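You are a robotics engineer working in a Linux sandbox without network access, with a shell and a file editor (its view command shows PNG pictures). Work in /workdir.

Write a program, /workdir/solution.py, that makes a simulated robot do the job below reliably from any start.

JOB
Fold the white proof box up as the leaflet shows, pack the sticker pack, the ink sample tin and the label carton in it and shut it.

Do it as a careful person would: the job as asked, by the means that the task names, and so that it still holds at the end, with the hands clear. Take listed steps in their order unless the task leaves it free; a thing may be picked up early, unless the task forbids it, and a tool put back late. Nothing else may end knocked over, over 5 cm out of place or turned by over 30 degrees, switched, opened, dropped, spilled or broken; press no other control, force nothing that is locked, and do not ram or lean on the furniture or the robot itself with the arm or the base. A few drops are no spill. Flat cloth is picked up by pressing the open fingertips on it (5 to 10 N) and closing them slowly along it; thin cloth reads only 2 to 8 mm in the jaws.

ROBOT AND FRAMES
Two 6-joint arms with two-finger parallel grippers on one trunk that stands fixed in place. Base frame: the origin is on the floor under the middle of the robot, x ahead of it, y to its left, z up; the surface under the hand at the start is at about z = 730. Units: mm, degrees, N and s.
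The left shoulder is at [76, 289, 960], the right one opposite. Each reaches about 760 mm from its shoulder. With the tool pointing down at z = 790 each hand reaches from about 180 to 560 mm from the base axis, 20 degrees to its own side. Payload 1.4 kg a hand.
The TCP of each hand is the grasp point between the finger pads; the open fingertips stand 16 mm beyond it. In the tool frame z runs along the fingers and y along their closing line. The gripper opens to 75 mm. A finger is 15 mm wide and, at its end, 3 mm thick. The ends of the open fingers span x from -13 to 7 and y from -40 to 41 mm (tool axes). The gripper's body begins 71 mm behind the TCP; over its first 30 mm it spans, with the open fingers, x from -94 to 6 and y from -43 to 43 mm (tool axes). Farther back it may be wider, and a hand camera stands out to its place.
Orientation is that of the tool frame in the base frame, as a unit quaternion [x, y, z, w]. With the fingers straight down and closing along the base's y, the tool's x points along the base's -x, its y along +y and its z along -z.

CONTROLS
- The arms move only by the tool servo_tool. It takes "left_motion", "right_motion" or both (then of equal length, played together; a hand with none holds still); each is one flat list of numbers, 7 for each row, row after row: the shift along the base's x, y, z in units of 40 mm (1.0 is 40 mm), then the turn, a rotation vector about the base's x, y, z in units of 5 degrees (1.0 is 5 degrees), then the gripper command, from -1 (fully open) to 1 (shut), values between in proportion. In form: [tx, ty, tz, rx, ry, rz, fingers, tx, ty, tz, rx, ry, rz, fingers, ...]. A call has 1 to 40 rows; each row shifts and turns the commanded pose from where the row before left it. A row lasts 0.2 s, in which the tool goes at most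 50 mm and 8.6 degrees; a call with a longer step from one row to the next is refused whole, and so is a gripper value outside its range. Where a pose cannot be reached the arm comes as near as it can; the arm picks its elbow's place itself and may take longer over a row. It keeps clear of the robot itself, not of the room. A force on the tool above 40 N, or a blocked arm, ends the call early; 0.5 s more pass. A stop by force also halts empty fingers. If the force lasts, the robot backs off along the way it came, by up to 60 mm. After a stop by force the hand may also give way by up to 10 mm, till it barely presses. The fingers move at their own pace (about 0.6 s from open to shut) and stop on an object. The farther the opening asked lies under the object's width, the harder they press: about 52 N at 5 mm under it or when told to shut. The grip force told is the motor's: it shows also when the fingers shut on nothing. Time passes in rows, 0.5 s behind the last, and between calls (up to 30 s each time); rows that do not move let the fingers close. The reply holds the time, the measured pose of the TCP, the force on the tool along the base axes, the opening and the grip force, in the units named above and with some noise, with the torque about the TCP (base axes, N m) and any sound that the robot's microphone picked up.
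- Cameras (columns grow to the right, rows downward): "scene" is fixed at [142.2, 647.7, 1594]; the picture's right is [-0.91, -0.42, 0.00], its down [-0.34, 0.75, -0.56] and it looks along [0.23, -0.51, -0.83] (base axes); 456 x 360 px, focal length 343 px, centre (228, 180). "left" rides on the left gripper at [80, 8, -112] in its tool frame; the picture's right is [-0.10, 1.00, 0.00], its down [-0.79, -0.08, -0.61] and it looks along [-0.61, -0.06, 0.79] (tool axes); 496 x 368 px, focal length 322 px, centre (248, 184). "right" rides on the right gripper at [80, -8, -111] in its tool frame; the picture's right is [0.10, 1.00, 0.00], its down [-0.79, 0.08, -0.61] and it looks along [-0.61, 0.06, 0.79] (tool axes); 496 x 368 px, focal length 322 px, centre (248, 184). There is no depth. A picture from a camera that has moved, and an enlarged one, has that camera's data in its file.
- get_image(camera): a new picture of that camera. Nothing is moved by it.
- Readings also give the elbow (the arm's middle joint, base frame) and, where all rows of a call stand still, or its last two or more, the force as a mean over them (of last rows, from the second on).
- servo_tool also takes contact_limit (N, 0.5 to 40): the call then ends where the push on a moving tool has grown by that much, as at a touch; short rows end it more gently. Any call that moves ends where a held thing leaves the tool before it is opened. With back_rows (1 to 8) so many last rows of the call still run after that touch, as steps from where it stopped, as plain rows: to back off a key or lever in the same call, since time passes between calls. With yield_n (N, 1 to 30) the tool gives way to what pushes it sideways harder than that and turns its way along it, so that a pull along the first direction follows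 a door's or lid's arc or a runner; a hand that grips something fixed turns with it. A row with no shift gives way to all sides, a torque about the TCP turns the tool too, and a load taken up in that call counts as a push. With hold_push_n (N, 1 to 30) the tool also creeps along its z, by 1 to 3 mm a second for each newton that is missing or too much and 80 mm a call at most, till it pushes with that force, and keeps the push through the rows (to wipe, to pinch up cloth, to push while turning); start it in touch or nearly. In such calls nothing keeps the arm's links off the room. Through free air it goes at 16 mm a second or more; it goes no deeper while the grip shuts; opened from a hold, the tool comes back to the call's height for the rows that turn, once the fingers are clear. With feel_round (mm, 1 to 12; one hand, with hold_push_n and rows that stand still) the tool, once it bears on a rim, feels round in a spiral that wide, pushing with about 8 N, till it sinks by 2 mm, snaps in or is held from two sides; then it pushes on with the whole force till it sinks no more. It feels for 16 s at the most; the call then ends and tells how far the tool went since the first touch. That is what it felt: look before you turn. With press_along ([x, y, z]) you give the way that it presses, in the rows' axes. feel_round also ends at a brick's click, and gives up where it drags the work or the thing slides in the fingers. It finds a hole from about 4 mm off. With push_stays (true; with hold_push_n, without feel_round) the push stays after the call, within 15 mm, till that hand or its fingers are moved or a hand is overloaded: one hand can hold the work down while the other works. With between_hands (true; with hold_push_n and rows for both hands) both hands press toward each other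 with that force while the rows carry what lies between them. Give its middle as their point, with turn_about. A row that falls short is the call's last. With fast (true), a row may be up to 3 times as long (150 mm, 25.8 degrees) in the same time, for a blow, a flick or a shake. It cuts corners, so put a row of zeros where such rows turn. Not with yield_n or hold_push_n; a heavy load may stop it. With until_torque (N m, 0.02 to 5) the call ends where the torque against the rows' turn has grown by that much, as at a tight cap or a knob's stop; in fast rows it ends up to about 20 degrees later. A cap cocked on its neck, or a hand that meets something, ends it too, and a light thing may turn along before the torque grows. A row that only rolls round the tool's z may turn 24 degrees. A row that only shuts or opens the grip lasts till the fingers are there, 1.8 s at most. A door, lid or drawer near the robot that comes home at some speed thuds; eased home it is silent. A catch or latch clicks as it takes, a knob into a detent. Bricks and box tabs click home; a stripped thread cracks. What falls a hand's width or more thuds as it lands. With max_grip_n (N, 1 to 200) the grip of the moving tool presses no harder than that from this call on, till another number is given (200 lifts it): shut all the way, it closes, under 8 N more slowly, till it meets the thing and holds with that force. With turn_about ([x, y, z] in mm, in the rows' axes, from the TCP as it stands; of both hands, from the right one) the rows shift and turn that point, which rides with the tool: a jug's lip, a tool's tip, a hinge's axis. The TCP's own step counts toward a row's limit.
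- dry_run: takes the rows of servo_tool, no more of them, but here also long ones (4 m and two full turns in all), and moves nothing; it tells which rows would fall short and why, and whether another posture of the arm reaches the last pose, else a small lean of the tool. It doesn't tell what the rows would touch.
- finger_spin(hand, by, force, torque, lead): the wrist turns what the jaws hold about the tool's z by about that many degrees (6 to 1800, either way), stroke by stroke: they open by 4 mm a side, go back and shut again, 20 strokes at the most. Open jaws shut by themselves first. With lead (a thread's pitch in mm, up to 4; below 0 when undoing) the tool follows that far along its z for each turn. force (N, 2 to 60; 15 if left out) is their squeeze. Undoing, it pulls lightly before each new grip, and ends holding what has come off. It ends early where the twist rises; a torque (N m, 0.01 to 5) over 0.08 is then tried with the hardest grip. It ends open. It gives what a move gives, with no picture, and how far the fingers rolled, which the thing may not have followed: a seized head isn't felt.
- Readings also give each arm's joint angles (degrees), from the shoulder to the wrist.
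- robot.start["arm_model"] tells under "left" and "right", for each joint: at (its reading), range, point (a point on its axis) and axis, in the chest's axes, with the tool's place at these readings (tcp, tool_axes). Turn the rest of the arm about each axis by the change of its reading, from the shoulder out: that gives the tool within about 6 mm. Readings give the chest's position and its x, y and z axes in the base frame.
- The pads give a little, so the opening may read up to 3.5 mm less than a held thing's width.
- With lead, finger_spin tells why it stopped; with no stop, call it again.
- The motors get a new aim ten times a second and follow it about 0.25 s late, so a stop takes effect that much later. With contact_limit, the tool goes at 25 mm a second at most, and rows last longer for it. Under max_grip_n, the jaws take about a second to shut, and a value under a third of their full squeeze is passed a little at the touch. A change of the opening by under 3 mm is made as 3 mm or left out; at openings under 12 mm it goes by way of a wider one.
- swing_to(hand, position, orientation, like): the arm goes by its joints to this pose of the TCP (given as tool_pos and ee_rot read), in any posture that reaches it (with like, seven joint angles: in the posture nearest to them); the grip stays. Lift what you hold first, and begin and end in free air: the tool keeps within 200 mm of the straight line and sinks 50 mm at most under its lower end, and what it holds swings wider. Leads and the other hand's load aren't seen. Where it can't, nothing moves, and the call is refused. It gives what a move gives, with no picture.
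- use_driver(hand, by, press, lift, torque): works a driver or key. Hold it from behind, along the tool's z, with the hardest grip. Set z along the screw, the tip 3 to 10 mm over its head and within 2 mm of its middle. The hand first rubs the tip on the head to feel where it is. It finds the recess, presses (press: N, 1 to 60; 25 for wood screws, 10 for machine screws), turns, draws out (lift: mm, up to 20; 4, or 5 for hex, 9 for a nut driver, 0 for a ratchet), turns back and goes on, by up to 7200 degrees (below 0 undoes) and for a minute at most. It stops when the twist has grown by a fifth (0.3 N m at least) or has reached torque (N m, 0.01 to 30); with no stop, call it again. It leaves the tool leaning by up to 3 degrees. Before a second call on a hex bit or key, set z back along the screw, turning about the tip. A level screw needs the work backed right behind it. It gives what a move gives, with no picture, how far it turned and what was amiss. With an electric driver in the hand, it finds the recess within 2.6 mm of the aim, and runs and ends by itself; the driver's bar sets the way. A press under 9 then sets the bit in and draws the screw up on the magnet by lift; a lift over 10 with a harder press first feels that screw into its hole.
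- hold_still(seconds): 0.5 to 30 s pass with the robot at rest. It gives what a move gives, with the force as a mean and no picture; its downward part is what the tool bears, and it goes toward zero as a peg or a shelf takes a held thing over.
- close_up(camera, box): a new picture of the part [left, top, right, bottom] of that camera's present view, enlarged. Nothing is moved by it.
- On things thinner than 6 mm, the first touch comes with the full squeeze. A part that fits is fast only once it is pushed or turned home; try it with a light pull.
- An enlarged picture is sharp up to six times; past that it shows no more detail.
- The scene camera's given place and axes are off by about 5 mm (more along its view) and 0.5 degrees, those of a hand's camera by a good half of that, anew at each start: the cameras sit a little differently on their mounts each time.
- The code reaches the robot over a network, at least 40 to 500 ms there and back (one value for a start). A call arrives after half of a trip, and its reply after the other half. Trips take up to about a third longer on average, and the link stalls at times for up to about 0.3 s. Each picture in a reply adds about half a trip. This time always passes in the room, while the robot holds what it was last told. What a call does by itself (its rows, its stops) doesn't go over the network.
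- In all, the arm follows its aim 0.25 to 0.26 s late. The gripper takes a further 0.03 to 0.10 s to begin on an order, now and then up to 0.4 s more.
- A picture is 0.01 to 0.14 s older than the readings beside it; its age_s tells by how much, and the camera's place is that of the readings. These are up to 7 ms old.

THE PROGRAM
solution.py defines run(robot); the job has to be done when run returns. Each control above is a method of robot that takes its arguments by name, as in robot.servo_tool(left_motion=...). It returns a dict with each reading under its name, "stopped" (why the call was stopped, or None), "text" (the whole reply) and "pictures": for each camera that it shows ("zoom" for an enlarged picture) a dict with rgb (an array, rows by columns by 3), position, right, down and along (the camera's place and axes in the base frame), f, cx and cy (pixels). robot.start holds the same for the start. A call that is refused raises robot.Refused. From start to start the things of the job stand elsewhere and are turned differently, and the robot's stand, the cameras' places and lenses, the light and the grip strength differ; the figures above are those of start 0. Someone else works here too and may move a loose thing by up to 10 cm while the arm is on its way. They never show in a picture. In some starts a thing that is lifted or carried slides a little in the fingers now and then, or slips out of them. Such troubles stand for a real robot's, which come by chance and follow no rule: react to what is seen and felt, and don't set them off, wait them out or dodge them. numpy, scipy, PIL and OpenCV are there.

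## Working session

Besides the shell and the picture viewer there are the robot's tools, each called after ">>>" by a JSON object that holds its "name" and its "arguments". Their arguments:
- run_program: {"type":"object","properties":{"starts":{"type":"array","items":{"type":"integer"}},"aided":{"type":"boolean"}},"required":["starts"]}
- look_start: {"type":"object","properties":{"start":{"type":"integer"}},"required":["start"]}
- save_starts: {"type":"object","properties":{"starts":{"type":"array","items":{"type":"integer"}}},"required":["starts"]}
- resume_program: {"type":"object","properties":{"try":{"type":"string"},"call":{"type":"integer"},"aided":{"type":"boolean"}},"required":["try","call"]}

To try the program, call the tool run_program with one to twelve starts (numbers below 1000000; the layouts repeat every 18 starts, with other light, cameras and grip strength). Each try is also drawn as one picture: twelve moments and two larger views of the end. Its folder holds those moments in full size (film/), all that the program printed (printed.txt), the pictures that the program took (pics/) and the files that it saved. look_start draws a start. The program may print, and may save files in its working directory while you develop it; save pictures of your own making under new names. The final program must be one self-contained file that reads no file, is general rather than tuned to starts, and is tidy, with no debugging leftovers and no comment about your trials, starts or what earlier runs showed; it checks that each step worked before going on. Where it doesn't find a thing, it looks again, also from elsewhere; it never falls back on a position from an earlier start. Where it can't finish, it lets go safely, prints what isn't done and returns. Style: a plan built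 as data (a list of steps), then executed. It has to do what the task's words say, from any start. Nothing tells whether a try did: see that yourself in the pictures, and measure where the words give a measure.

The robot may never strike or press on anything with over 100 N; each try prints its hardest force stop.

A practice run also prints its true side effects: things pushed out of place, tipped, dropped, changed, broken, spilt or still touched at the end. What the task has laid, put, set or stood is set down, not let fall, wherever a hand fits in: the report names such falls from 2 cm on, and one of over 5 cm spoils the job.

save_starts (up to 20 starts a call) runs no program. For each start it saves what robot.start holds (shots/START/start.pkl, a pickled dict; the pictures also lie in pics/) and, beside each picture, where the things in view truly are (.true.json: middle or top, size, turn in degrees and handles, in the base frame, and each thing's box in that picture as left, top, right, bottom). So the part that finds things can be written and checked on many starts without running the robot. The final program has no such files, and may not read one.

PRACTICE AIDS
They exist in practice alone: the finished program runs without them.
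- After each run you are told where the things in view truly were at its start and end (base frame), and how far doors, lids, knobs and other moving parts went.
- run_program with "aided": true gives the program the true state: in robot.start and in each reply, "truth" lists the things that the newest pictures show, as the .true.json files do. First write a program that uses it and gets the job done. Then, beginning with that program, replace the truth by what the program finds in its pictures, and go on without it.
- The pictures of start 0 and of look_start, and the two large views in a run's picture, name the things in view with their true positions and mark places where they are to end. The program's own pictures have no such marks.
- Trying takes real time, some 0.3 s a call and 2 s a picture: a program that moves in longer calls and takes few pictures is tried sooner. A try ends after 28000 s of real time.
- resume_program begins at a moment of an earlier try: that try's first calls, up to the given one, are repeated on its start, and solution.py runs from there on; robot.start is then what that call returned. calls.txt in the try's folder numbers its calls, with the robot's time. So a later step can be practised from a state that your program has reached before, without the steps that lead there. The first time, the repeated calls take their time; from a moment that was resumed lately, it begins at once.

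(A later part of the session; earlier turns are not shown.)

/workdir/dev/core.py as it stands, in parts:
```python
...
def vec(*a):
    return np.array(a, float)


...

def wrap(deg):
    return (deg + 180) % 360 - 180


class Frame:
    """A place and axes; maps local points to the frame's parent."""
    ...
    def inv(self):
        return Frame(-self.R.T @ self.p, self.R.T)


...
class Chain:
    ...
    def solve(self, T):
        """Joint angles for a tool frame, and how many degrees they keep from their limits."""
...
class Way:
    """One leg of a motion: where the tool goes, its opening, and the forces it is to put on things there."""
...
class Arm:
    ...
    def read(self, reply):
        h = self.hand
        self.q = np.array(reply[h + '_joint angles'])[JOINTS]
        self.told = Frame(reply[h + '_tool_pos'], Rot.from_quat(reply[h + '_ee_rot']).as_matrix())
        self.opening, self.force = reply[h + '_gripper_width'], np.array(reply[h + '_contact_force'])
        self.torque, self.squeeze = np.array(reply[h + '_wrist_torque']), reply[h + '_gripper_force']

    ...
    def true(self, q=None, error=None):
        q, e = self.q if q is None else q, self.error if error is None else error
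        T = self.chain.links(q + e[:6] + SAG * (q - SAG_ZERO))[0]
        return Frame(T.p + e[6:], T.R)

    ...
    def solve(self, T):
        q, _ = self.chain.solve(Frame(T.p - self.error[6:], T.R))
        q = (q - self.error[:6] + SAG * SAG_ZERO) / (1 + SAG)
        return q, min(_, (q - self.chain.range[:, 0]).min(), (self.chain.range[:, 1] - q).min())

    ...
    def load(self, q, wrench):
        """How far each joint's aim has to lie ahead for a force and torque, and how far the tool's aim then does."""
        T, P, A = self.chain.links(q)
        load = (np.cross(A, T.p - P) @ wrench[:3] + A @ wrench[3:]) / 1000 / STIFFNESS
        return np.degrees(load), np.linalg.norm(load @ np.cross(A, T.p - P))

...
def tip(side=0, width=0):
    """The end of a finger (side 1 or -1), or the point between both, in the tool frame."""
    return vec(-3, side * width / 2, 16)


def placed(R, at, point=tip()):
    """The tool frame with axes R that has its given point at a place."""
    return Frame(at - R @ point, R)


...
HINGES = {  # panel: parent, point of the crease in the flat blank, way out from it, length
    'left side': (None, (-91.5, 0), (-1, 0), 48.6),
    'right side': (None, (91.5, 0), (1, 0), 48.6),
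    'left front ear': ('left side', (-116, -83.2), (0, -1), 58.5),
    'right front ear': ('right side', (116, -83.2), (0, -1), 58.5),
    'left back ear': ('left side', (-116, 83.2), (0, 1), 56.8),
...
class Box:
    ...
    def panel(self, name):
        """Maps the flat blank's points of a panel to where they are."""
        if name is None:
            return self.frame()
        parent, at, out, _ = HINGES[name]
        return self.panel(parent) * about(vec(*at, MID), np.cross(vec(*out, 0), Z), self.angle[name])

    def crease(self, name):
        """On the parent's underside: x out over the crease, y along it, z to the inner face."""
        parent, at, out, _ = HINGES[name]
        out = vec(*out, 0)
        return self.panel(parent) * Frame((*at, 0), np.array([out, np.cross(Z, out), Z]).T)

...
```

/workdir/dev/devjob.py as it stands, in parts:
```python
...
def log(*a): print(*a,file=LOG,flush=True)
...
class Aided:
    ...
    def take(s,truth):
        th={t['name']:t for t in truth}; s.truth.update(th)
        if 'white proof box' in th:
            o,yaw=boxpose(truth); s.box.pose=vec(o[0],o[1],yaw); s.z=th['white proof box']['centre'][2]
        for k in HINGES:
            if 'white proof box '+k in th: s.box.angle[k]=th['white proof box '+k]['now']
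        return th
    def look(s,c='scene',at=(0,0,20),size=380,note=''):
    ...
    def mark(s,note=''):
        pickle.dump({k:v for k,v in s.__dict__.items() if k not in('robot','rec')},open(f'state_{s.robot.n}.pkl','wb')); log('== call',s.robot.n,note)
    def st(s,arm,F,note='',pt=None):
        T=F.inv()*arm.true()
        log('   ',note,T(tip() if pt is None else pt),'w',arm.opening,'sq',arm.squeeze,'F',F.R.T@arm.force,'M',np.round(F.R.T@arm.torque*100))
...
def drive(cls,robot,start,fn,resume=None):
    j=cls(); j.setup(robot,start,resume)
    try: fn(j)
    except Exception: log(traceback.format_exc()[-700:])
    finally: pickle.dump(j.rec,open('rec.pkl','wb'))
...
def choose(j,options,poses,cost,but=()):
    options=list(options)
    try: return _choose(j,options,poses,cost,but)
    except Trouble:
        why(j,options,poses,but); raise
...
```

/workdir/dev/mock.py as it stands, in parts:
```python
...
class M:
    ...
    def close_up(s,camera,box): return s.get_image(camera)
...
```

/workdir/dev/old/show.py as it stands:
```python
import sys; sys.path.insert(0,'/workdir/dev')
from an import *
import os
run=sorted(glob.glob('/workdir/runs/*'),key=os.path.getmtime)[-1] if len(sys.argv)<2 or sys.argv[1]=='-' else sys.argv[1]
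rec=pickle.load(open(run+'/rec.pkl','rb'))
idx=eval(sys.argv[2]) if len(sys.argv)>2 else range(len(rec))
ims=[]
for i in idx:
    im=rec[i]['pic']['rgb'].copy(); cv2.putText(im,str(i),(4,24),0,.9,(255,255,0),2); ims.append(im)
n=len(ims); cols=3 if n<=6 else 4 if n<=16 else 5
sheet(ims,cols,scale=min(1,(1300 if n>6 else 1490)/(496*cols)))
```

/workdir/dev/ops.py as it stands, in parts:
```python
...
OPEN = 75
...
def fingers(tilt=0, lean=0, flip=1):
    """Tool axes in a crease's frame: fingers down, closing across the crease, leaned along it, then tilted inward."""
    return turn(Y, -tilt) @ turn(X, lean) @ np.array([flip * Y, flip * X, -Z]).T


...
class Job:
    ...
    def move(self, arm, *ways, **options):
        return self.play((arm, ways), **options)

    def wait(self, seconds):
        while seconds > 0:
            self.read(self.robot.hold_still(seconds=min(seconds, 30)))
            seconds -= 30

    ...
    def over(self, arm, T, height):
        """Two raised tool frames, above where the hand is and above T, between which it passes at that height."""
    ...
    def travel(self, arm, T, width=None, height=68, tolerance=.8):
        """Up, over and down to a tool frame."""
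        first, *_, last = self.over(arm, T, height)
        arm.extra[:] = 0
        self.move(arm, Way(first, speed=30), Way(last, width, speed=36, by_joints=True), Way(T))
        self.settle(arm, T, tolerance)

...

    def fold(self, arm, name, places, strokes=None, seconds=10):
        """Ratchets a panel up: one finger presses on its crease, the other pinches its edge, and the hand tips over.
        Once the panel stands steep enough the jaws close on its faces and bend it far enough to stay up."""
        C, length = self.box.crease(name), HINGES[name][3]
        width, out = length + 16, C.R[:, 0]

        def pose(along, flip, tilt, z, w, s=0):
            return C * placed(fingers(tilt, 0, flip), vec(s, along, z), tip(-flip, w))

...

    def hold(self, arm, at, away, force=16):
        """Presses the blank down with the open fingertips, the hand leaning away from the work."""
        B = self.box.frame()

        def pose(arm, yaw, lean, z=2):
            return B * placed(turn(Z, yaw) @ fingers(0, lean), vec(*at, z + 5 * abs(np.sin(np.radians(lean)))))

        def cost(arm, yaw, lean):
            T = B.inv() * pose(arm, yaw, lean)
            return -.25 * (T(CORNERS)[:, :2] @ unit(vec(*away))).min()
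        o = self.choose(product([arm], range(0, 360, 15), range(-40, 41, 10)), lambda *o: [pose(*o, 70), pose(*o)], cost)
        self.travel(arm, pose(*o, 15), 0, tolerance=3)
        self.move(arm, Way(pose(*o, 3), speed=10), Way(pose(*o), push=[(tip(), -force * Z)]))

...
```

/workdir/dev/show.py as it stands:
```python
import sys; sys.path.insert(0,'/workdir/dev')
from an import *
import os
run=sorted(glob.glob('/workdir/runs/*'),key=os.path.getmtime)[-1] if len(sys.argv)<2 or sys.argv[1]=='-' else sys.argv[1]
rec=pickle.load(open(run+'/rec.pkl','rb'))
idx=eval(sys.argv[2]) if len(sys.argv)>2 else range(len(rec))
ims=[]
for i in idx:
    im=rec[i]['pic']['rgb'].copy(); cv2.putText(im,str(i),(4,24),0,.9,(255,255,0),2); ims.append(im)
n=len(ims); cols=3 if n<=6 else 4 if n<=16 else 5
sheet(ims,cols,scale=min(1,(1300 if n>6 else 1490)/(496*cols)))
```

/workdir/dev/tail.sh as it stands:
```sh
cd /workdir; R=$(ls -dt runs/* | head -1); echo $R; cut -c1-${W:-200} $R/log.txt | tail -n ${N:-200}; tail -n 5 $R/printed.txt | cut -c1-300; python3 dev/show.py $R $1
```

>>> {"name": "resume_program", "arguments": {"try": "052_start13", "call": 248, "aided": true}}

```text
start 13: the program ran to its end; ended at 608 s after 54 calls; force stops 0; side effects: none; picture: runs/057_start13/film.png
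truly, at the start (base frame, mm): white proof box middle [362.0, 59.0, 731.0], turned -11.0 degrees; sticker pack middle [306.0, -268.0, 749.0], turned -82.0 degrees; white proof box inside top [362.0, 61.0, 733.0], turned -11.0 degrees; ink sample tin middle [394.0, -265.0, 753.0], turned -85.0 degrees; label carton middle [483.0, -249.0, 752.0], turned -89.0 degrees; white proof box left side middle [247.0, 81.0, 731.0], turned to 0.0 degrees (shut 90.0, open 0.0); proofs board middle [398.0, -260.0, 737.0], turned -85.0 degrees; white proof box left front ear middle [226.0, -29.0, 731.0], turned to -0.0 degrees (shut 90.0, open 0.0); white proof box front wall middle [340.0, -51.0, 731.0], turned to -0.0 degrees (shut 90.0, open 0.0); white proof box inner wall middle [330.0, -106.0, 731.0], turned to -0.0 degrees (shut 90.0, open 0.0); white proof box wall top middle [335.0, -79.0, 731.0], turned to -0.0 degrees (shut 90.0, open 0.0); white proof box left back ear middle [269.0, 190.0, 731.0], turned to 0.0 degrees (shut 90.0, open 0.0); white proof box back wall middle [383.0, 169.0, 731.0], turned to -0.0 degrees (shut 90.0, open 0.0); white proof box right side middle [476.0, 37.0, 731.0], turned to 0.0 degrees (shut 90.0, open 0.0); white proof box right front ear middle [455.0, -74.0, 731.0], turned to -0.0 degrees (shut 90.0, open 0.0); white proof box right back ear middle [497.0, 146.0, 731.0], turned to 0.0 degrees (shut 90.0, open 0.0)
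truly, at the end (base frame, mm): white proof box middle [368.0, 181.0, 732.0], turned -9.0 degrees; sticker pack middle [306.0, -268.0, 749.0], turned -82.0 degrees; white proof box inside top [368.0, 183.0, 733.0], turned -9.0 degrees; ink sample tin middle [394.0, -265.0, 753.0], turned -85.0 degrees; label carton middle [483.0, -249.0, 752.0], turned -89.0 degrees; white proof box left lid wing middle [313.0, 414.0, 751.0], turned to 80.1 degrees (shut 90.0, open 0.0); white proof box lid middle [402.0, 397.0, 731.0], turned to 0.0 degrees (shut 90.0, open 0.0); white proof box left back ear middle [318.0, 276.0, 757.0], turned to 83.6 degrees (shut 90.0, open 0.0); white proof box back wall middle [385.0, 291.0, 731.0], turned to -0.0 degrees (shut 90.0, open 0.0); white proof box lid flap middle [417.0, 497.0, 732.0], turned to 0.2 degrees (shut 90.0, open 0.0); white proof box right lid wing middle [496.0, 385.0, 749.0], turned to 64.5 degrees (shut 90.0, open 0.0); white proof box right back ear middle [445.0, 258.0, 757.0], turned to 81.0 degrees (shut 90.0, open 0.0); white proof box left side middle [277.0, 195.0, 757.0], turned to 89.4 degrees (shut 90.0, open 0.0); white proof box right side middle [459.0, 167.0, 757.0], turned to 89.4 degrees (shut 90.0, open 0.0); white proof box wall top middle [355.0, 98.0, 782.0], turned to 89.9 degrees (shut 90.0, open 0.0); white proof box front wall middle [355.0, 95.0, 757.0], turned to 89.4 degrees (shut 90.0, open 0.0)
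truly, parts that move: white proof box left side turns from 90 (shut) to 0 (open) degrees: 0 at the start, 0 to 89.4 on the way, 89.4 at the end; white proof box left front ear turns from 90 (shut) to 0 (open) degrees: -0 at the start, -0 to -0 on the way, -0 at the end; white proof box front wall turns from 90 (shut) to 0 (open) degrees: -0 at the start, -0 to 89.4 on the way, 89.4 at the end; white proof box inner wall turns from 90 (shut) to 0 (open) degrees: -0 at the start, -0 to -0 on the way, -0 at the end; white proof box wall top turns from 90 (shut) to 0 (open) degrees: -0 at the start, -0 to 89.9 on the way, 89.9 at the end; white proof box left back ear turns from 90 (shut) to 0 (open) degrees: 0 at the start, 0 to 83.6 on the way, 83.6 at the end; white proof box back wall turns from 90 (shut) to 0 (open) degrees: -0 at the start, -0 to -0 on the way, -0 at the end; white proof box right side turns from 90 (shut) to 0 (open) degrees: 0 at the start, 0 to 89.4 on the way, 89.4 at the end
```

```bash
cd /workdir; W=160 sh dev/tail.sh | grep -v -e zoom -e "dry every"
```

```text
runs/057_start13
  !! 251 right hand out of reach, approached as far as the arm can: row 6 (row 6: joint 4 at its end (1 is at the shoulder); short by 27.0 mm and 0.0 degrees)
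after out of reach aim-q [ 68.8  20.4 -20.1  -0.9   5.4  68.3]
== call 253 
   choose 12 left (0, -1, 52)
    pinch [-13.1   1.9  -5.2] w 44.5 sq 10.2 F [ 5.2  2.  21.1] M [-3. 47.  0.]
    mid [-9.1  1.2 -3.1] w 28.2 sq 0.0 F [ 2.   1.1 15.5] M [ 8. 18. -6.]
    top [-7.7  0.7 -5.3] w 27.8 sq 0.0 F [ 0.5  0.3 10.8] M [5. 1. 0.]
  pic0 top [367.2 176.8  -7.9] z 732.0 tilt 0 RW=4
    pinch [-9.   0.9 -5.3] w 40.0 sq 14.8 F [ 4.1  1.8 19.8] M [-4. 41. -4.]
    mid [-9.   1.6 -2.8] w 39.4 sq 11.4 F [ 3.1 -0.2 14.5] M [ 9. 39.  9.]
    top [-6.2 -0.3 -4.4] w 37.4 sq 9.7 F [-0.7  1.3 13.2] M [ 3. 24. -2.]
  pic1 top [367.2 176.8  -7.9] z 732.0 tilt 0 RW=56
    pinch [-9.2  2.  -5. ] w 37.1 sq 13.4 F [ 3.4  0.6 21.5] M [ 4. 39. -4.]
    mid [-9.6  0.8 -3.1] w 35.2 sq 11.3 F [ 3.6  0.8 15.4] M [10. 34. -6.]
    top [-7.7 -0.8 -4.7] w 32.6 sq 8.1 F [-0.1  0.5 12.6] M [ 8. 15. -5.]
  pic2 top [368.  176.8  -8.2] z 732.0 tilt 0 RW=85
    pinch [-6.6  1.3 -5.3] w 29.8 sq 0.0 F [ 2.7 -0.3 21. ] M [ 1. 35.  1.]
    shut [-4.7  0.9 -3.5] w 2.6 sq 26.6 F [ 1.7  0.6 16.4] M [ -4.  27. -13.]
    rolled 52 [ 0.9 -2.5  7.1] w 9.0 sq 32.2 F [-2.6  1.7  9.5] M [ -3. 178. -40.]
  pic3 top [374. 176.  -8.] z 734.0 tilt 2 LW=2 RW=131
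  pic4 done [378.9 176.   -7.4] z 732.0 tilt 0 RW=77
== call 280 
   choose 2.1 left (20, -1, 52)
    pinch [-0.3 24.4 -2.2] w 47.7 sq 11.9 F [ 4.3  2.3 25. ] M [-12.  62.  -7.]
    mid [ 3.1 24.4  0.4] w 40.6 sq 6.5 F [ 3.5 -0.  13.8] M [ 5. 21. -9.]
    top [ 3.3 24.6  1.2] w 37.4 sq 9.7 F [ 7.3  0.  11.2] M [-3. 10. -3.]
  pic5 top [377.9 176.3  -7.4] z 732.0 tilt 0 LW=58
    pinch [ 7.2 25.5 -1.2] w 35.5 sq 12.4 F [ 3.5  0.1 21.8] M [ 2. 38. -5.]
    mid [ 5.1 25.5  0.4] w 34.2 sq 13.7 F [ 3.6  0.5 16.9] M [-6. 25. -2.]
    top [ 3.2 25.   3.8] w 28.2 sq 6.9 F [ 2.1  1.  13.1] M [ 9.  7. -3.]
  pic6 top [377.1 176.2  -7.1] z 732.0 tilt 0 LW=91
    pinch [ 7.2 25.9 -1.5] w 29.4 sq 0.1 F [ 3.1 -0.2 21.2] M [-1. 36. -2.]
    shut [ 8.  25.  -1.2] w 2.6 sq 27.4 F [ 0.9  1.5 18.1] M [ 6. 11.  4.]
    rolled 55 [ 8.  19.6 11.2] w 6.1 sq 29.4 F [1.4 1.7 7.7] M [  3. 126. -19.]
  pic7 top [372. 181.  -8.] z 735.0 tilt 2 LW=135 RW=65
  pic8 done [367.9 181.1  -8.9] z 732.0 tilt 0 LW=80
== call 302 
```

```bash
cd /workdir; cat >> dev/ops.py <<'E'

    def pinch_over(self, arm, name, places, top=165, seconds=12):
        """One finger holds the blank down while the other, closing on it, lays a raised panel over."""
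        C, length = self.box.crease(name), HINGES[name][3]
        foot, lever = -length - 3, .72 * length

        def shape(angle):
            """Opening and tilt with which the outer fingertip bears on the panel."""
            d = (lever + 3j * -1) * np.exp(1j * np.radians(angle)) - foot
            return min(abs(d), OPEN), np.degrees(np.angle(d))

        def pose(along, flip, w, tilt, z=2):
            return C * placed(fingers(tilt, 0, flip), vec(foot, along, z), tip(-flip, w))
        path = [(OPEN, 8), (66, 18), (56, 26), (46, 30), (36, 31), (27, 31), shape(top)]
        o = self.choose(product([arm], places, (1, -1)), lambda a, *o: [pose(*o, OPEN, 8, 60), *(pose(*o, *p) for p in path)], lambda a, c, f: .02 * abs(c))[1:]
        flip = o[1]

        def way(w, tilt, down, **k):
            return Way(pose(*o, w, tilt), w, [(tip(-flip, w), -16 * Z), (tip(flip, w), -down * Z)], **k)
        self.travel(arm, pose(*o, OPEN, 8, 52), OPEN, tolerance=2)
        self.move(arm, Way(pose(*o, OPEN, 8, 3), speed=12), way(OPEN, 8, 0))
        for p, down in zip(path[1:], (0, 0, 1, 5, 9, 12)):
            self.move(arm, way(*p, down, rows=2), max_grip_n=45)
            self.st(arm, C, f'{p[0]:.0f} {p[1]:.0f} tilt {np.degrees(np.arcsin(-arm.true().R[:, 2] @ -C.R[:, 0])):.0f}', tip(-flip, arm.opening))
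            self.look(arm.hand)
        self.wait(seconds)
        self.look(arm.hand, note='top')
        self.move(arm, *[way(*p, 0, rows=2) for p in path[-2::-1]], Way(pose(*o, OPEN, 8, 4)), Way(pose(*o, OPEN, 8, 60)))
        self.look(arm.hand, note='done')
E
cat > solution.py <<'E'
import sys
sys.path.insert(0,'/workdir/dev')
from devjob import *
def run(robot): drive(J,robot,13,go,('057_start13',302))
def go(j):
    L,R=j.arms['left'],j.arms['right']
    j.pinch_over(L,'right lid wing',(-20,0,20),160); j.mark()
    j.pinch_over(L,'left lid wing',(-20,0,20),160); j.mark()
    j.fold(L,'lid flap',(-20,0,20),2); j.mark()
    j.pinch_over(L,'lid flap',(-20,0,20),172); j.mark()
E
python3 dev/mock.py 13 | grep -v dry
```

```text
   choose 12 left (0, -1)
== call 321 
   choose 11.6 left (20, 1)
== call 340 
   choose 10.7 left (20, 1, 52)
== call 379 
   choose 12 left (0, 1)
== call 398 
```

>>> {"name": "resume_program", "arguments": {"try": "057_start13", "call": 302, "aided": true}}

```text
start 13: the program ran to its end; ended at 747 s after 85 calls; force stops 0; side effects: none; picture: runs/058_start13/film.png
truly, at the start (base frame, mm): white proof box middle [362.0, 59.0, 731.0], turned -11.0 degrees; sticker pack middle [306.0, -268.0, 749.0], turned -82.0 degrees; white proof box inside top [362.0, 61.0, 733.0], turned -11.0 degrees; ink sample tin middle [394.0, -265.0, 753.0], turned -85.0 degrees; label carton middle [483.0, -249.0, 752.0], turned -89.0 degrees; white proof box left side middle [247.0, 81.0, 731.0], turned to 0.0 degrees (shut 90.0, open 0.0); proofs board middle [398.0, -260.0, 737.0], turned -85.0 degrees; white proof box left front ear middle [226.0, -29.0, 731.0], turned to -0.0 degrees (shut 90.0, open 0.0);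 white proof box front wall middle [340.0, -51.0, 731.0], turned to -0.0 degrees (shut 90.0, open 0.0); white proof box inner wall middle [330.0, -106.0, 731.0], turned to -0.0 degrees (shut 90.0, open 0.0); white proof box wall top middle [335.0, -79.0, 731.0], turned to -0.0 degrees (shut 90.0, open 0.0); white proof box left back ear middle [269.0, 190.0, 731.0], turned to 0.0 degrees (shut 90.0, open 0.0); white proof box back wall middle [383.0, 169.0, 731.0], turned to -0.0 degrees (shut 90.0, open 0.0); white proof box right side middle [476.0, 37.0, 731.0], turned to 0.0 degrees (shut 90.0, open 0.0); white proof box right front ear middle [455.0, -74.0, 731.0], turned to -0.0 degrees (shut 90.0, open 0.0); white proof box right back ear middle [497.0, 146.0, 731.0], turned to 0.0 degrees (shut 90.0, open 0.0)
truly, at the end (base frame, mm): white proof box middle [363.0, 165.0, 732.0], turned -7.0 degrees; sticker pack middle [306.0, -268.0, 749.0], turned -82.0 degrees; white proof box inside top [363.0, 167.0, 733.0], turned -7.0 degrees; ink sample tin middle [394.0, -265.0, 753.0], turned -85.0 degrees; label carton middle [483.0, -249.0, 752.0], turned -89.0 degrees; white proof box lid flap middle [404.0, 478.0, 744.0], turned to 37.2 degrees (shut 90.0, open 0.0); white proof box lid middle [391.0, 382.0, 731.0], turned to 0.0 degrees (shut 90.0, open 0.0); white proof box left lid wing middle [305.0, 396.0, 751.0], turned to 89.7 degrees (shut 90.0, open 0.0); white proof box right lid wing middle [482.0, 373.0, 750.0], turned to 77.1 degrees (shut 90.0, open 0.0); white proof box back wall middle [377.0, 276.0, 732.0], turned to -0.0 degrees (shut 90.0, open 0.0); white proof box right back ear middle [438.0, 244.0, 757.0], turned to 80.9 degrees (shut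 90.0, open 0.0); white proof box left back ear middle [310.0, 259.0, 757.0], turned to 83.4 degrees (shut 90.0, open 0.0); white proof box right side middle [454.0, 153.0, 757.0], turned to 89.3 degrees (shut 90.0, open 0.0); white proof box left side middle [272.0, 177.0, 757.0], turned to 89.3 degrees (shut 90.0, open 0.0); white proof box wall top middle [352.0, 82.0, 782.0], turned to 89.8 degrees (shut 90.0, open 0.0); white proof box front wall middle [351.0, 79.0, 757.0], turned to 89.4 degrees (shut 90.0, open 0.0)
truly, parts that move: white proof box left side turns from 90 (shut) to 0 (open) degrees: 0 at the start, 0 to 89.4 on the way, 89.3 at the end; white proof box left front ear turns from 90 (shut) to 0 (open) degrees: -0 at the start, -0 to -0 on the way, -0 at the end; white proof box front wall turns from 90 (shut) to 0 (open) degrees: -0 at the start, -0 to 89.4 on the way, 89.4 at the end; white proof box inner wall turns from 90 (shut) to 0 (open) degrees: -0 at the start, -0 to -0 on the way, -0 at the end; white proof box wall top turns from 90 (shut) to 0 (open) degrees: -0 at the start, -0 to 89.9 on the way, 89.8 at the end; white proof box left back ear turns from 90 (shut) to 0 (open) degrees: 0 at the start, 0 to 83.6 on the way, 83.4 at the end; white proof box back wall turns from 90 (shut) to 0 (open) degrees: -0 at the start, -0.1 to -0 on the way, -0 at the end; white proof box right side turns from 90 (shut) to 0 (open) degrees: 0 at the start, 0 to 89.4 on the way, 89.3 at the end
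```

```bash
cd /workdir; W=160 sh dev/tail.sh | grep -v -e zoom -e "dry every"
```

```text
runs/058_start13
   choose 12 left (0, -1)
    66 18 tilt 17 [-48.8   1.4  -1.2] w 65.3 sq 0.1 F [ 3.5  1.2 10.6] M [-1. 40.  1.]
  pic0  [368.2 180.8  -9. ] z 732.0 tilt 0 RW=70
    56 26 tilt 24 [-47.9   1.6  -1.8] w 55.0 sq 0.1 F [5.7 0.9 8.2] M [-4. 24.  6.]
  pic1  [366.9 180.3  -8.4] z 732.0 tilt 0 RW=83
    46 30 tilt 28 [-47.4   1.   -3. ] w 46.4 sq 0.1 F [ 2.   0.8 14.7] M [-2. 29.  0.]
  pic2  [367.  180.   -7.6] z 732.0 tilt 0 RW=94
    36 31 tilt 29 [-48.9  -0.7  -5. ] w 35.2 sq 0.1 F [ 3.9  0.6 15.3] M [ 4. 20.  5.]
  pic3  [366.  179.6  -7.1] z 732.0 tilt 0 RW=106
    27 31 tilt 29 [-49.1  -0.6  -5.6] w 26.6 sq 0.1 F [ 4.   0.1 14.9] M [ 8. 14.  6.]
  pic4  [365.2 179.6  -7.4] z 732.0 tilt 0 RW=117
    22 37 tilt 35 [-47.2  -0.6  -5.5] w 21.1 sq 0.1 F [ 3.8 -0.4 13.1] M [ 3. -2.  6.]
  pic5  [365.2 179.6  -7.4] z 732.0 tilt 0 RW=128
  pic6 top [365.2 179.6  -7.4] z 732.0 tilt 0 
  pic7 done [365.  179.9  -7.1] z 732.0 tilt 0 RW=77
== call 324 
   choose 12 left (0, 1)
    66 18 tilt 18 [-41.1   0.1  -0.1] w 65.3 sq 0.2 F [ 1.8 -0.  15.1] M [ 1. 45. -0.]
  pic8  [364.1 180.2  -7.1] z 732.0 tilt 0 
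    56 26 tilt 27 [-40.2  -0.8   0.2] w 55.7 sq 0.0 F [ 3.6  0.8 13.6] M [-1. 35.  3.]
  pic9  [363.9 180.3  -7.4] z 732.0 tilt 0 LW=95
    46 30 tilt 31 [-39.2  -1.3   0.1] w 45.1 sq 0.0 F [ 3.3  1.2 16.9] M [-5. 37.  8.]
  pic10  [363.9 180.3  -7.4] z 732.0 tilt 0 LW=111
    36 31 tilt 32 [-39.4  -1.   -0.1] w 36.5 sq 0.1 F [ 1.9 -1.6 20.8] M [-7. 21.  7.]
  pic11  [363.9 180.3  -7.4] z 732.0 tilt 0 LW=123
    27 31 tilt 32 [-38.6  -0.8  -1.4] w 26.9 sq 0.0 F [ 4.8  0.6 22.9] M [-5. 10. -4.]
  pic12  [363.9 180.3  -7.4] z 732.0 tilt 0 LW=142
    22 37 tilt 37 [-38.4  -0.9  -1.6] w 20.8 sq 0.1 F [ 5.   1.2 24. ] M [-5.  2.  6.]
  pic13  [363.9 180.3  -7.4] z 732.0 tilt 0 LW=151
  pic14 top [363.9 180.3  -7.4] z 732.0 tilt 0 
  pic15 done [363.9 180.   -7.4] z 732.0 tilt 0 LW=90
== call 343 
   choose 10.1 left (20, 1, 52)
    pinch [-6.1 20.7 -1. ] w 47.0 sq 9.3 F [ 4.  -1.1 19.4] M [14. 26.  7.]
    mid [-3.6 20.9  0.8] w 39.4 sq 0.1 F [3.8 0.3 9.1] M [ 2.  6. -6.]
    top [-2.6 20.   2.7] w 25.0 sq 0.1 F [ 1.8 -0.1  9.5] M [11.  0. -2.]
  pic16 top [363.9 180.   -7.4] z 732.0 tilt 0 FL=4
    pinch [-2.9 20.4 -1.6] w 40.6 sq 9.8 F [ 4.   0.7 20.4] M [ 7. 37.  1.]
    mid [-2.  21.1  0.3] w 39.0 sq 8.3 F [ 4.7 -1.3 13.1] M [ 3. 30.  0.]
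    top [-1.4 20.   3. ] w 37.4 sq 9.5 F [ 1.3 -0.6 12.4] M [16. 15. -3.]
  pic17 top [363.9 180.   -7.4] z 732.0 tilt 0 FL=56
    pinch [-0.1 21.1 -1.4] w 36.2 sq 13.9 F [ 3.9 -1.7 19.3] M [ 7. 37.  3.]
    mid [-0.6 20.9  0.9] w 35.8 sq 11.2 F [ 5.2 -2.9 10.9] M [11. 23.  6.]
    top [-0.6 20.6  3. ] w 33.3 sq 8.2 F [ 0.3 -0.1 14.5] M [ 0. 15.  3.]
  pic18 top [365.  181.9  -7.1] z 732.0 tilt 0 FL=81
  pic19 done [365.1 181.2  -7.1] z 732.0 tilt 0 FL=44
== call 368 
   choose 12 left (0, 1)
    66 18 tilt 19 [-38.9  -0.7   0.2] w 65.9 sq 0.1 F [ 2.3 -1.6 13.1] M [ 9. 40. -7.]
  pic20  [363.9 173.   -7.4] z 732.0 tilt 0 FL=36
    56 26 tilt 27 [-35.9  -0.9   0.1] w 57.0 sq 0.1 F [ 1.8 -1.5 15. ] M [ 6. 33. -4.]
  pic21  [362.9 165.6  -7.4] z 732.0 tilt 0 FL=37
    46 30 tilt 31 [-35.7  -0.7  -0.4] w 46.1 sq 0.0 F [ 1.8  0.5 18.1] M [ 6. 26. -8.]
  pic22  [363.  166.   -7.6] z 732.0 tilt 0 
    36 31 tilt 32 [-36.3  -1.   -0.8] w 36.8 sq 0.0 F [ 4.6 -0.9 21.9] M [15. 25. -5.]
  pic23  [363.1 166.4  -7.6] z 732.0 tilt 0 
    27 31 tilt 31 [-37.3   0.9  -2.5] w 27.2 sq 0.0 F [ 5.5 -1.5 23.1] M [12. 15. -3.]
  pic24  [363.1 166.4  -7.6] z 732.0 tilt 0 
    17 25 tilt 27 [-36.7   0.9  -2.5] w 15.7 sq 0.1 F [ 2.3 -1.1 24.4] M [  9. -16.   7.]
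  pic25  [363.1 166.4  -7.6] z 731.0 tilt 0 
  pic26 top [363.1 166.4  -7.6] z 731.0 tilt 0 
  pic27 done [362.9 165.3  -7.4] z 732.0 tilt 0 
== call 387 
```

```bash
cd /workdir; python3 dev/show.py - "[0,3,5,9,12,13,20,21,23]"
```

```text
(no output)
```

View /tmp/m.png

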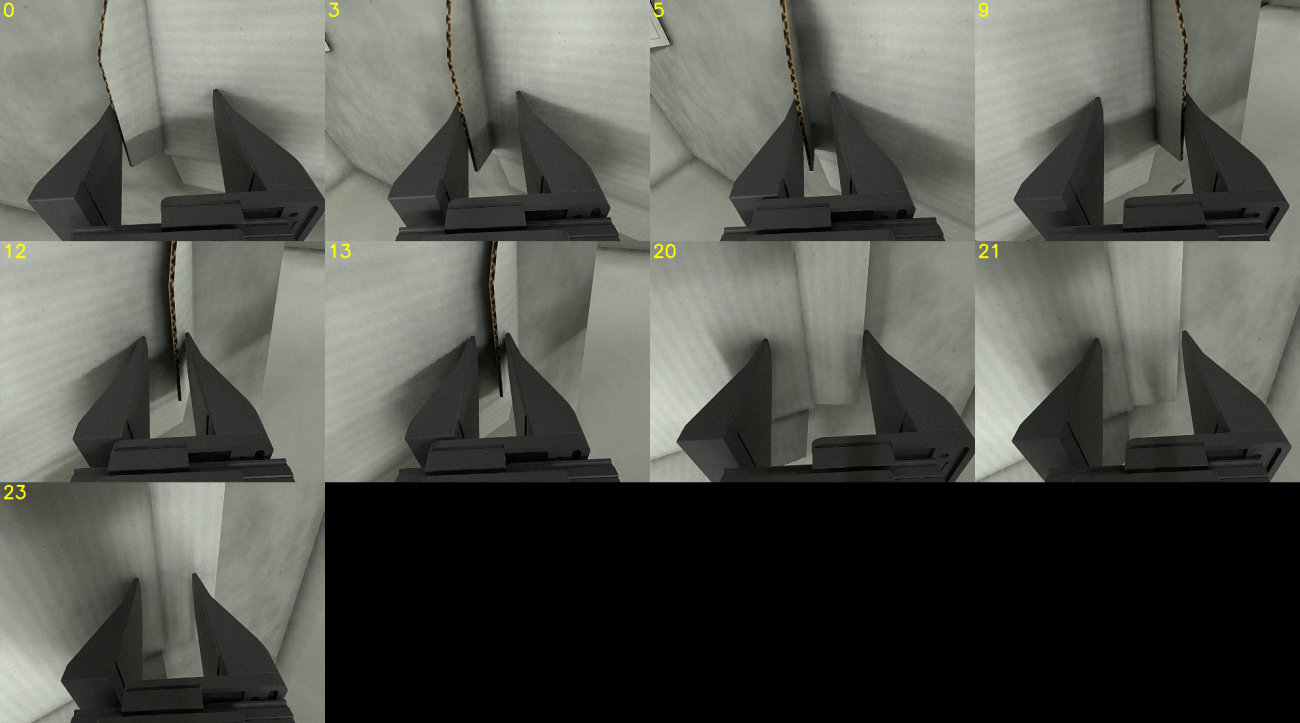

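```bash
cd /workdir; python3 - <<'E'
s=open('dev/ops.py').read()
a=s.index("    def fold(self"); b=s.index("    def hold(self")
new='''    def stroke(self, arm, name, places, top, seconds=10):
        """One finger holds the blank down inside a crease while the other closes on the panel and carries it round."""
        C, length, now = self.box.crease(name), HINGES[name][3], max(0, self.box.angle[name])
        foot = -min(OPEN - 8 - length * cos(now), length + 4)
        level = -2 if now < 3 else 1

        def lifting(most):
            """Angle, opening and tilt while the panel's edge stays at one spot of the finger."""
            path, skew = [], np.angle(length * cis(now) - foot, True) - level
            for angle in np.arange(now, min(top, 126), 2):
                edge = length * cis(angle) - foot
                tilt = np.angle(edge, True) - skew
                path += [(angle, abs(edge) * cos(skew), tilt)] * int(tilt < most)
            return [path[int(i)] for i in np.linspace(0, len(path) - 1, 8)]

        def laying():
            """The same while the fingertip bears on the panel's outer face."""
            path = []
            for angle in np.linspace(now, top, 9):
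                spot = (.68 * length - 2j) * cis(angle) - foot
                tilt = np.angle(spot, True)
                path.append((angle, max(abs(spot), length * cos(angle - tilt) - foot * cos(tilt)), tilt))
            return path
        steep = now >= 62
        paths = {0: laying()} if steep else {most: lifting(most) for most in (46, 41, 36)}

        def pose(along, flip, w, tilt, z=2):
            return C * placed(fingers(tilt, 0, flip), vec(foot, along, z), tip(-flip, w))

        def cost(arm, along, flip, most):
            lead = arm.load(arm.solve(pose(along, flip, length, 25))[0], vec(0, 0, -20, 0, 0, 0))[1]
            return .02 * abs(along) + .05 * lead - .8 * most
        _, *o, most = self.choose(product([arm], places, (1, -1), paths),
                                  lambda a, c, f, m: [pose(c, f, OPEN, level, 60), *(pose(c, f, *p[1:]) for p in paths[m][::-3])], cost, but=[name])
        path, flip = paths[most], o[1]

        def way(w, tilt, ask, edge=0., **k):
            """The inner finger presses down; the outer one presses down too, or lifts."""
            return Way(pose(*o, w, tilt), ask, [(tip(-flip, w), -(17 + max(edge, 0)) * Z), (tip(flip, w), edge * Z)], **k)
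        seat = -6 * (now < 3)
        self.travel(arm, pose(*o, OPEN, level, 14 + length * sin(now)), OPEN, tolerance=1.5)
        self.move(arm, Way(pose(*o, OPEN, level, 4), speed=12), way(OPEN, level, OPEN, seat))
        if steep:
            self.move(arm, way(OPEN, .6 * path[0][2], OPEN), *[way(w, t, w, min(0, 6 * cos(a)), rows=2) for a, w, t in path], max_grip_n=45)
        else:
            w = path[0][1]
            self.move(arm, way(w, level, w - 12, seat, rows=3), way(w, level, w - 12, seat, rows=3), max_grip_n=14)
            self.st(arm, C, f'pinch {w:.0f}', tip(-flip, arm.opening))
            shift = np.clip(arm.opening - w, -8, 8)
            self.move(arm, *[way(w + shift, t, w + shift - 8, 3 * cos(a), rows=2) for a, w, t in path[1:]], max_grip_n=14)
        self.st(arm, C, f'top {path[-1]}', tip(-flip, arm.opening))
        self.wait(seconds if steep else 3)
        self.look(arm.hand, note='top')
        w = arm.opening
        self.move(arm, way(min(w + 25, OPEN), path[-1][2], min(w + 25, OPEN), rows=3), way(OPEN, 4, OPEN, speed=24), Way(pose(*o, OPEN, 4, 4)),
                  Way(pose(*o, OPEN, 4, 16 + length)), max_grip_n=45)
        self.look(arm.hand, note='done')

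    def fold(self, arm, name, places, rest):
        for _ in range(8):
            if self.box.angle[name] > rest - 4:
                return
            self.stroke(arm, name, places, rest / .59)

'''
s=s[:a]+new+s[b:s.index("    def pinch_over")]
open('dev/ops.py','w').write(s)
s=open('dev/core.py').read()
s=s.replace("def wrap(deg):",'''def cis(deg):
    return np.exp(1j * np.radians(deg))


def cos(deg):
    return np.cos(np.radians(deg))


def sin(deg):
    return np.sin(np.radians(deg))


def wrap(deg):''')
open('dev/core.py','w').write(s)
s=open('dev/ops.py').read()
s=s.replace("f'top {path[-1]}'","f'top {np.array(path[-1])}'")
open('dev/ops.py','w').write(s)
E
cat > solution.py <<'E'
import sys
sys.path.insert(0,'/workdir/dev')
from devjob import *
def run(robot): drive(J,robot,13,go,('057_start13',253))
def go(j):
    L,R=j.arms['left'],j.arms['right']
    for n,r in (('right lid wing',93),('left lid wing',93),('lid flap',101)):
        for _ in range(5):
            if j.box.angle[n]>r-4: break
            j.stroke(L,n,(-20,0,20),r/.59)
        j.mark()
E
python3 dev/mock.py 13 | grep -v dry | uniq
```

```text
   choose 12 left (0, -1, 46)
== call 298 
   choose 11.7 left (20, 1, 41)
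== call 343 
   choose 12 left (0, 1, 46)
== call 388 
```

>>> {"name": "resume_program", "arguments": {"try": "057_start13", "call": 253, "aided": true}}

```text
start 13: the program ran to its end; ended at 758 s after 153 calls; force stops 0; side effects: none; picture: runs/059_start13/film.png
truly, at the start (base frame, mm): white proof box middle [362.0, 59.0, 731.0], turned -11.0 degrees; sticker pack middle [306.0, -268.0, 749.0], turned -82.0 degrees; white proof box inside top [362.0, 61.0, 733.0], turned -11.0 degrees; ink sample tin middle [394.0, -265.0, 753.0], turned -85.0 degrees; label carton middle [483.0, -249.0, 752.0], turned -89.0 degrees; white proof box left side middle [247.0, 81.0, 731.0], turned to 0.0 degrees (shut 90.0, open 0.0); proofs board middle [398.0, -260.0, 737.0], turned -85.0 degrees; white proof box left front ear middle [226.0, -29.0, 731.0], turned to -0.0 degrees (shut 90.0, open 0.0); white proof box front wall middle [340.0, -51.0, 731.0], turned to -0.0 degrees (shut 90.0, open 0.0); white proof box inner wall middle [330.0, -106.0, 731.0], turned to -0.0 degrees (shut 90.0, open 0.0); white proof box wall top middle [335.0, -79.0, 731.0], turned to -0.0 degrees (shut 90.0, open 0.0); white proof box left back ear middle [269.0, 190.0, 731.0], turned to 0.0 degrees (shut 90.0, open 0.0); white proof box back wall middle [383.0, 169.0, 731.0], turned to -0.0 degrees (shut 90.0, open 0.0); white proof box right side middle [476.0, 37.0, 731.0], turned to 0.0 degrees (shut 90.0, open 0.0); white proof box right front ear middle [455.0, -74.0, 731.0], turned to -0.0 degrees (shut 90.0, open 0.0); white proof box right back ear middle [497.0, 146.0, 731.0], turned to 0.0 degrees (shut 90.0, open 0.0)
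truly, at the end (base frame, mm): white proof box middle [363.0, 151.0, 732.0], turned -7.0 degrees; sticker pack middle [306.0, -268.0, 749.0], turned -82.0 degrees; white proof box inside top [364.0, 153.0, 733.0], turned -7.0 degrees; ink sample tin middle [394.0, -265.0, 753.0], turned -85.0 degrees; label carton middle [483.0, -249.0, 752.0], turned -89.0 degrees; white proof box lid flap middle [402.0, 446.0, 752.0], turned to 97.2 degrees (shut 90.0, open 0.0); white proof box lid middle [392.0, 367.0, 731.0], turned to 0.0 degrees (shut 90.0, open 0.0); white proof box right lid wing middle [497.0, 357.0, 733.0], turned to 5.3 degrees (shut 90.0, open 0.0); white proof box left lid wing middle [287.0, 384.0, 733.0], turned to 4.2 degrees (shut 90.0, open 0.0); white proof box back wall middle [378.0, 262.0, 732.0], turned to -0.0 degrees (shut 90.0, open 0.0); white proof box right back ear middle [438.0, 230.0, 757.0], turned to 80.9 degrees (shut 90.0, open 0.0); white proof box left back ear middle [311.0, 245.0, 757.0], turned to 83.3 degrees (shut 90.0, open 0.0); white proof box right side middle [454.0, 139.0, 757.0], turned to 89.3 degrees (shut 90.0, open 0.0); white proof box left side middle [272.0, 163.0, 757.0], turned to 89.3 degrees (shut 90.0, open 0.0); white proof box wall top middle [352.0, 68.0, 782.0], turned to 89.8 degrees (shut 90.0, open 0.0); white proof box front wall middle [352.0, 65.0, 757.0], turned to 89.4 degrees (shut 90.0, open 0.0)
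truly, parts that move: white proof box left side turns from 90 (shut) to 0 (open) degrees: 0 at the start, 0 to 89.4 on the way, 89.3 at the end; white proof box left front ear turns from 90 (shut) to 0 (open) degrees: -0 at the start, -0 to -0 on the way, -0 at the end; white proof box front wall turns from 90 (shut) to 0 (open) degrees: -0 at the start, -0 to 89.4 on the way, 89.4 at the end; white proof box inner wall turns from 90 (shut) to 0 (open) degrees: -0 at the start, -0 to -0 on the way, -0 at the end; white proof box wall top turns from 90 (shut) to 0 (open) degrees: -0 at the start, -0 to 89.9 on the way, 89.8 at the end; white proof box left back ear turns from 90 (shut) to 0 (open) degrees: 0 at the start, 0 to 83.6 on the way, 83.3 at the end; white proof box back wall turns from 90 (shut) to 0 (open) degrees: -0 at the start, -0.1 to -0 on the way, -0 at the end; white proof box right side turns from 90 (shut) to 0 (open) degrees: 0 at the start, 0 to 89.4 on the way, 89.3 at the end
```

```bash
cd /workdir; W=140 sh dev/tail.sh | grep -v -e zoom -e "dry every" | sed -E 's/ z 73[12].0 tilt 0//; s/ +/ /g'
```

```text
runs/059_start13
 choose 12 left (0, -1, 46)
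 pinch 67 [-28.1 2.5 -3.9] w 62.4 sq 14.6 F [ 1. 0.8 22.9] M [ -5. 66. -11.]
 top [74.3 54.2 44.8] [-30.7 1.1 -6.1] w 42.6 sq 0.1 F [ 2.3 0.8 14.4] M [ 3. 10. 1.]
 pic0 top [368. 177.2 -8.2] RW=4
 pic1 done [368. 177.2 -8.2] 
 choose 12 left (0, -1, 46)
 pinch 67 [-28.7 2.1 -2.7] w 63.4 sq 13.8 F [ 1.5 1. 17.9] M [-0. 60. -7.]
 top [74.2 54.3 45.3] [-30.8 1. -5.8] w 43.8 sq 0.2 F [ 0.5 0.2 15.9] M [ 4. 12. -1.]
 pic2 top [368.9 177.3 -8.4] 
 pic3 done [368.9 177.3 -8.4] 
 choose 12 left (0, -1, 46)
 pinch 67 [-28.2 1.7 -2.6] w 63.0 sq 14.3 F [ 1.2 1.4 17.2] M [ 3. 61. -10.]
 top [74.8 54.1 45.3] [-32. 2. -5.4] w 41.9 sq 0.0 F [ 1.3 -0.1 13.4] M [3. 8. 2.]
 pic4 top [369.2 177.3 -8.4] 
 pic5 done [369.2 177.3 -8.4] 
 choose 12 left (0, -1, 46)
 pinch 67 [-27.2 1.6 -2.9] w 61.8 sq 13.5 F [ 1.4 1.1 17.2] M [ 3. 61. -5.]
 top [75.2 54. 45.3] [-30.6 0.2 -6. ] w 39.4 sq 0.2 F [ 3.5 -0.1 13.5] M [ 0. -2. -2.]
 pic6 top [369.7 177.7 -8.7] 
 pic7 done [369.8 177.6 -8.5] 
 choose 12 left (0, -1, 46)
 pinch 67 [-28. 1.9 -2.7] w 64.0 sq 14.9 F [ 1.7 1.5 18.6] M [ 7. 65. -4.]
 top [75.3 54. 45.3] [-31.5 1.1 -5.9] w 42.9 sq 0.0 F [ 1.3 0.3 14.9] M [-3. 5. 8.]
 pic8 top [370.2 177.8 -9. ] 
 pic9 done [370.2 177.8 -9. ] 
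== call 301 
 choose 10.6 left (20, 1, 41)
 pinch 67 [-18.5 19. -2. ] w 67.8 sq 14.8 F [ 1.9 -2. 19.8] M [ 8. 76. 0.]
 top [68.1 56.1 40.8] [-21.1 18.7 0.1] w 48.3 sq 0.1 F [ 6.7 1.6 12.6] M [ 3. 13. 3.]
 pic10 top [369. 178.7 -8.7] LW=4
 pic11 done [369.1 178.3 -8.7] 
 choose 12 left (20, 1, 41)
 pinch 67 [-15.1 18.5 -1. ] w 64.0 sq 12.6 F [ 1. -2.4 14.5] M [ 5. 45. 5.]
 top [66. 56.9 40. ] [-17. 17.4 0.2] w 47.0 sq 0.1 F [ 5.8 1.2 12.5] M [ 1. 8. -2.]
 pic12 top [368. 179.2 -8.2] LW=6
 pic13 done [368. 178.8 -8.2] 
 choose 12 left (20, 1, 41)
 pinch 67 [-16. 19.4 -0.9] w 65.0 sq 10.6 F [ 0.9 -0.3 12.7] M [ 2. 47. 2.]
 top [68.2 56.3 40. ] [-18.3 18.5 0.4] w 46.1 sq 0.3 F [ 0.8 -1.3 11.8] M [1. 8. 2.]
 pic14 top [367. 179.8 -8.2] LW=5
 pic15 done [367. 179.2 -8.2] 
 choose 11.6 left (0, 1, 41)
 pinch 67 [-16.9 1. -1.1] w 65.6 sq 8.6 F [ 1.7 -1.4 14.9] M [13. 60. 2.]
 top [67. 56.6 40. ] [-17.2 0.2 0.5] w 45.4 sq 0.0 F [ 5.1 1. 12.4] M [6. 9. 2.]
 pic16 top [367.3 179.4 -7.9] 
 pic17 done [367. 179.2 -8.2] 
 choose 11.6 left (0, 1, 41)
 pinch 67 [-20.2 -1.2 -1.6] w 69.4 sq 13.0 F [ 2.3 -1.1 16.3] M [ 8. 66. 5.]
 top [67.1 56.6 40. ] [-22.6 -2.9 0.3] w 50.2 sq 0.0 F [ 3.9 1.2 14.7] M [-3. 16. 0.]
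 pic18 top [365.9 180.1 -7.9] LW=4
 pic19 done [366.3 179.4 -7.9] 
== call 360 
 choose 12 left (0, 1, 46)
 pinch 67 [-24.8 2. -2.3] w 66.6 sq 13.8 F [ 1.6 1.5 22.2] M [ 5. 50. -3.]
 top [76.1 53.5 45.5] [-16. 1.4 1.1] w 44.5 sq 3.8 F [ 2.7 -1.2 14.8] M [ 17. 13. -13.]
 pic20 top [365.9 175.4 -7.9] FL=58
 pic21 done [366.1 174.4 -7.6] FL=30
 choose 12 left (0, 1, 46)
 pinch 67 [-23.1 -1.5 -0.9] w 57.3 sq 5.8 F [ 1.2 -1.2 14.7] M [ 7. 48. 1.]
 top [103.7 43.6 45.2] [-24.1 -1.7 5.5] w 28.8 sq 8.7 F [ 3.7 -1.9 14.1] M [12. 11. -5.]
 pic22 top [363.1 153.4 -7.6] FL=80
 pic23 done [363. 150. -7.6] FL=44
 choose 12 left (0, 1, 46)
 pinch 67 [-33.7 -1.3 -0.7] w 57.6 sq 3.3 F [ 0.1 -2.9 14.9] M [12. 51. 4.]
 top [125.6 33.3 45.6] [-33.4 -1.7 1.1] w 16.3 sq 0.0 F [ 4.2 -0.7 15. ] M [18. -3. -7.]
 pic24 top [363. 150.7 -7.6] FL=146
 pic25 done [363.1 150.4 -7.6] FL=83
 choose 12 left (0, 1, 0)
 top [171.2 18.7 19.4] [-39.2 -2.2 -0.7] w 17.9 sq 0.0 F [ 1.2 -1.8 18.1] M [ 6. -15. 3.]
 pic26 top [363.1 151.4 -7.6] FL=162
 pic27 done [363. 151. -7.6] FL=97
== call 406 
```

```bash
cd /workdir; cat > solution.py <<'E'
import sys
sys.path.insert(0,'/workdir/dev')
from devjob import *
def run(robot): drive(J,robot,13,go,('057_start13',253))
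def zoom(j,arm,side):
    T=Frame((80,8,-112),np.array([[-.1,1,0],[-.79,-.08,-.61],[-.61,-.06,.79]]).T); d=T.inv()(tip(side,arm.opening)); u,v=248+322*d[0]/d[2],184+322*d[1]/d[2]
    r=j.robot.close_up(camera=arm.hand,box=[int(u-42),int(v-30),int(u+42),int(v+32)]); j.take(r['truth']); j.rec.append(dict(cam='zoom',pic=list(r['pictures'].values())[0]))
def test(j,arm,name,along,flip,d,tilts,grip=14,down=17):
    C,length=j.box.crease(name),41.2; out=C.R[:,0]; foot=-d; width=min(75,length+d+8)
    def pose(w,tilt,z=2): return C*placed(fingers(tilt,0,flip),vec(foot,along,z),tip(-flip,w))
    def way(w,tilt,ask,edge=0.,**k): return Way(pose(w,tilt),ask,[(tip(-flip,w),-(down+max(edge,0))*Z),(tip(flip,w),edge*Z)],**k)
    def D(n,pic=True):
        if pic: zoom(j,arm,flip)
        T=C.inv()*arm.true()
        log(f'{len(j.rec)-1} {n:6s}','A',T(tip(-flip,arm.opening)),'B',T(tip(flip,arm.opening)),'tilt %.1f'%np.degrees(np.arcsin(T.R[0,2])),'w',arm.opening,'sq',arm.squeeze,'F',C.R.T@arm.force,'M',np.round(C.R.T@arm.torque*100),'ang',j.box.angle[name],j.box.pose)
    j.travel(arm,pose(width,-2,16),width,tolerance=1.5)
    j.move(arm,Way(pose(width,-2,4),speed=12),way(width,-2,width,-6)); D('down')
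    w=length+d
    j.move(arm,way(w,-2,w-14,-6,rows=3),way(w,-2,w-14,-6,rows=3),max_grip_n=grip); D('pinch')
    for t in tilts:
        j.move(arm,way(w,t,w-14,3,rows=1),max_grip_n=grip); D(f't{t}')
    j.move(arm,way(width,0,width,rows=4),Way(pose(width,0,4)),Way(pose(width,0,50)))
def go(j):
    L,R=j.arms['left'],j.arms['right']
    test(j,L,'right lid wing',0,-1,24,[0,3,6,10,15,21])
    test(j,L,'left lid wing',0,1,12,[0,3,6,10,15,21])
E
python3 dev/mock.py 13 | tail -2
```

```text
15 t21    A [-15.2  -0.    0.8] B [40.8 -0.  22.3] tilt 21.0 w 60 sq 0 F [0. 0. 0.] M [0. 0. 0.] ang 0.1 [367.9 176.8  -7.9]
```

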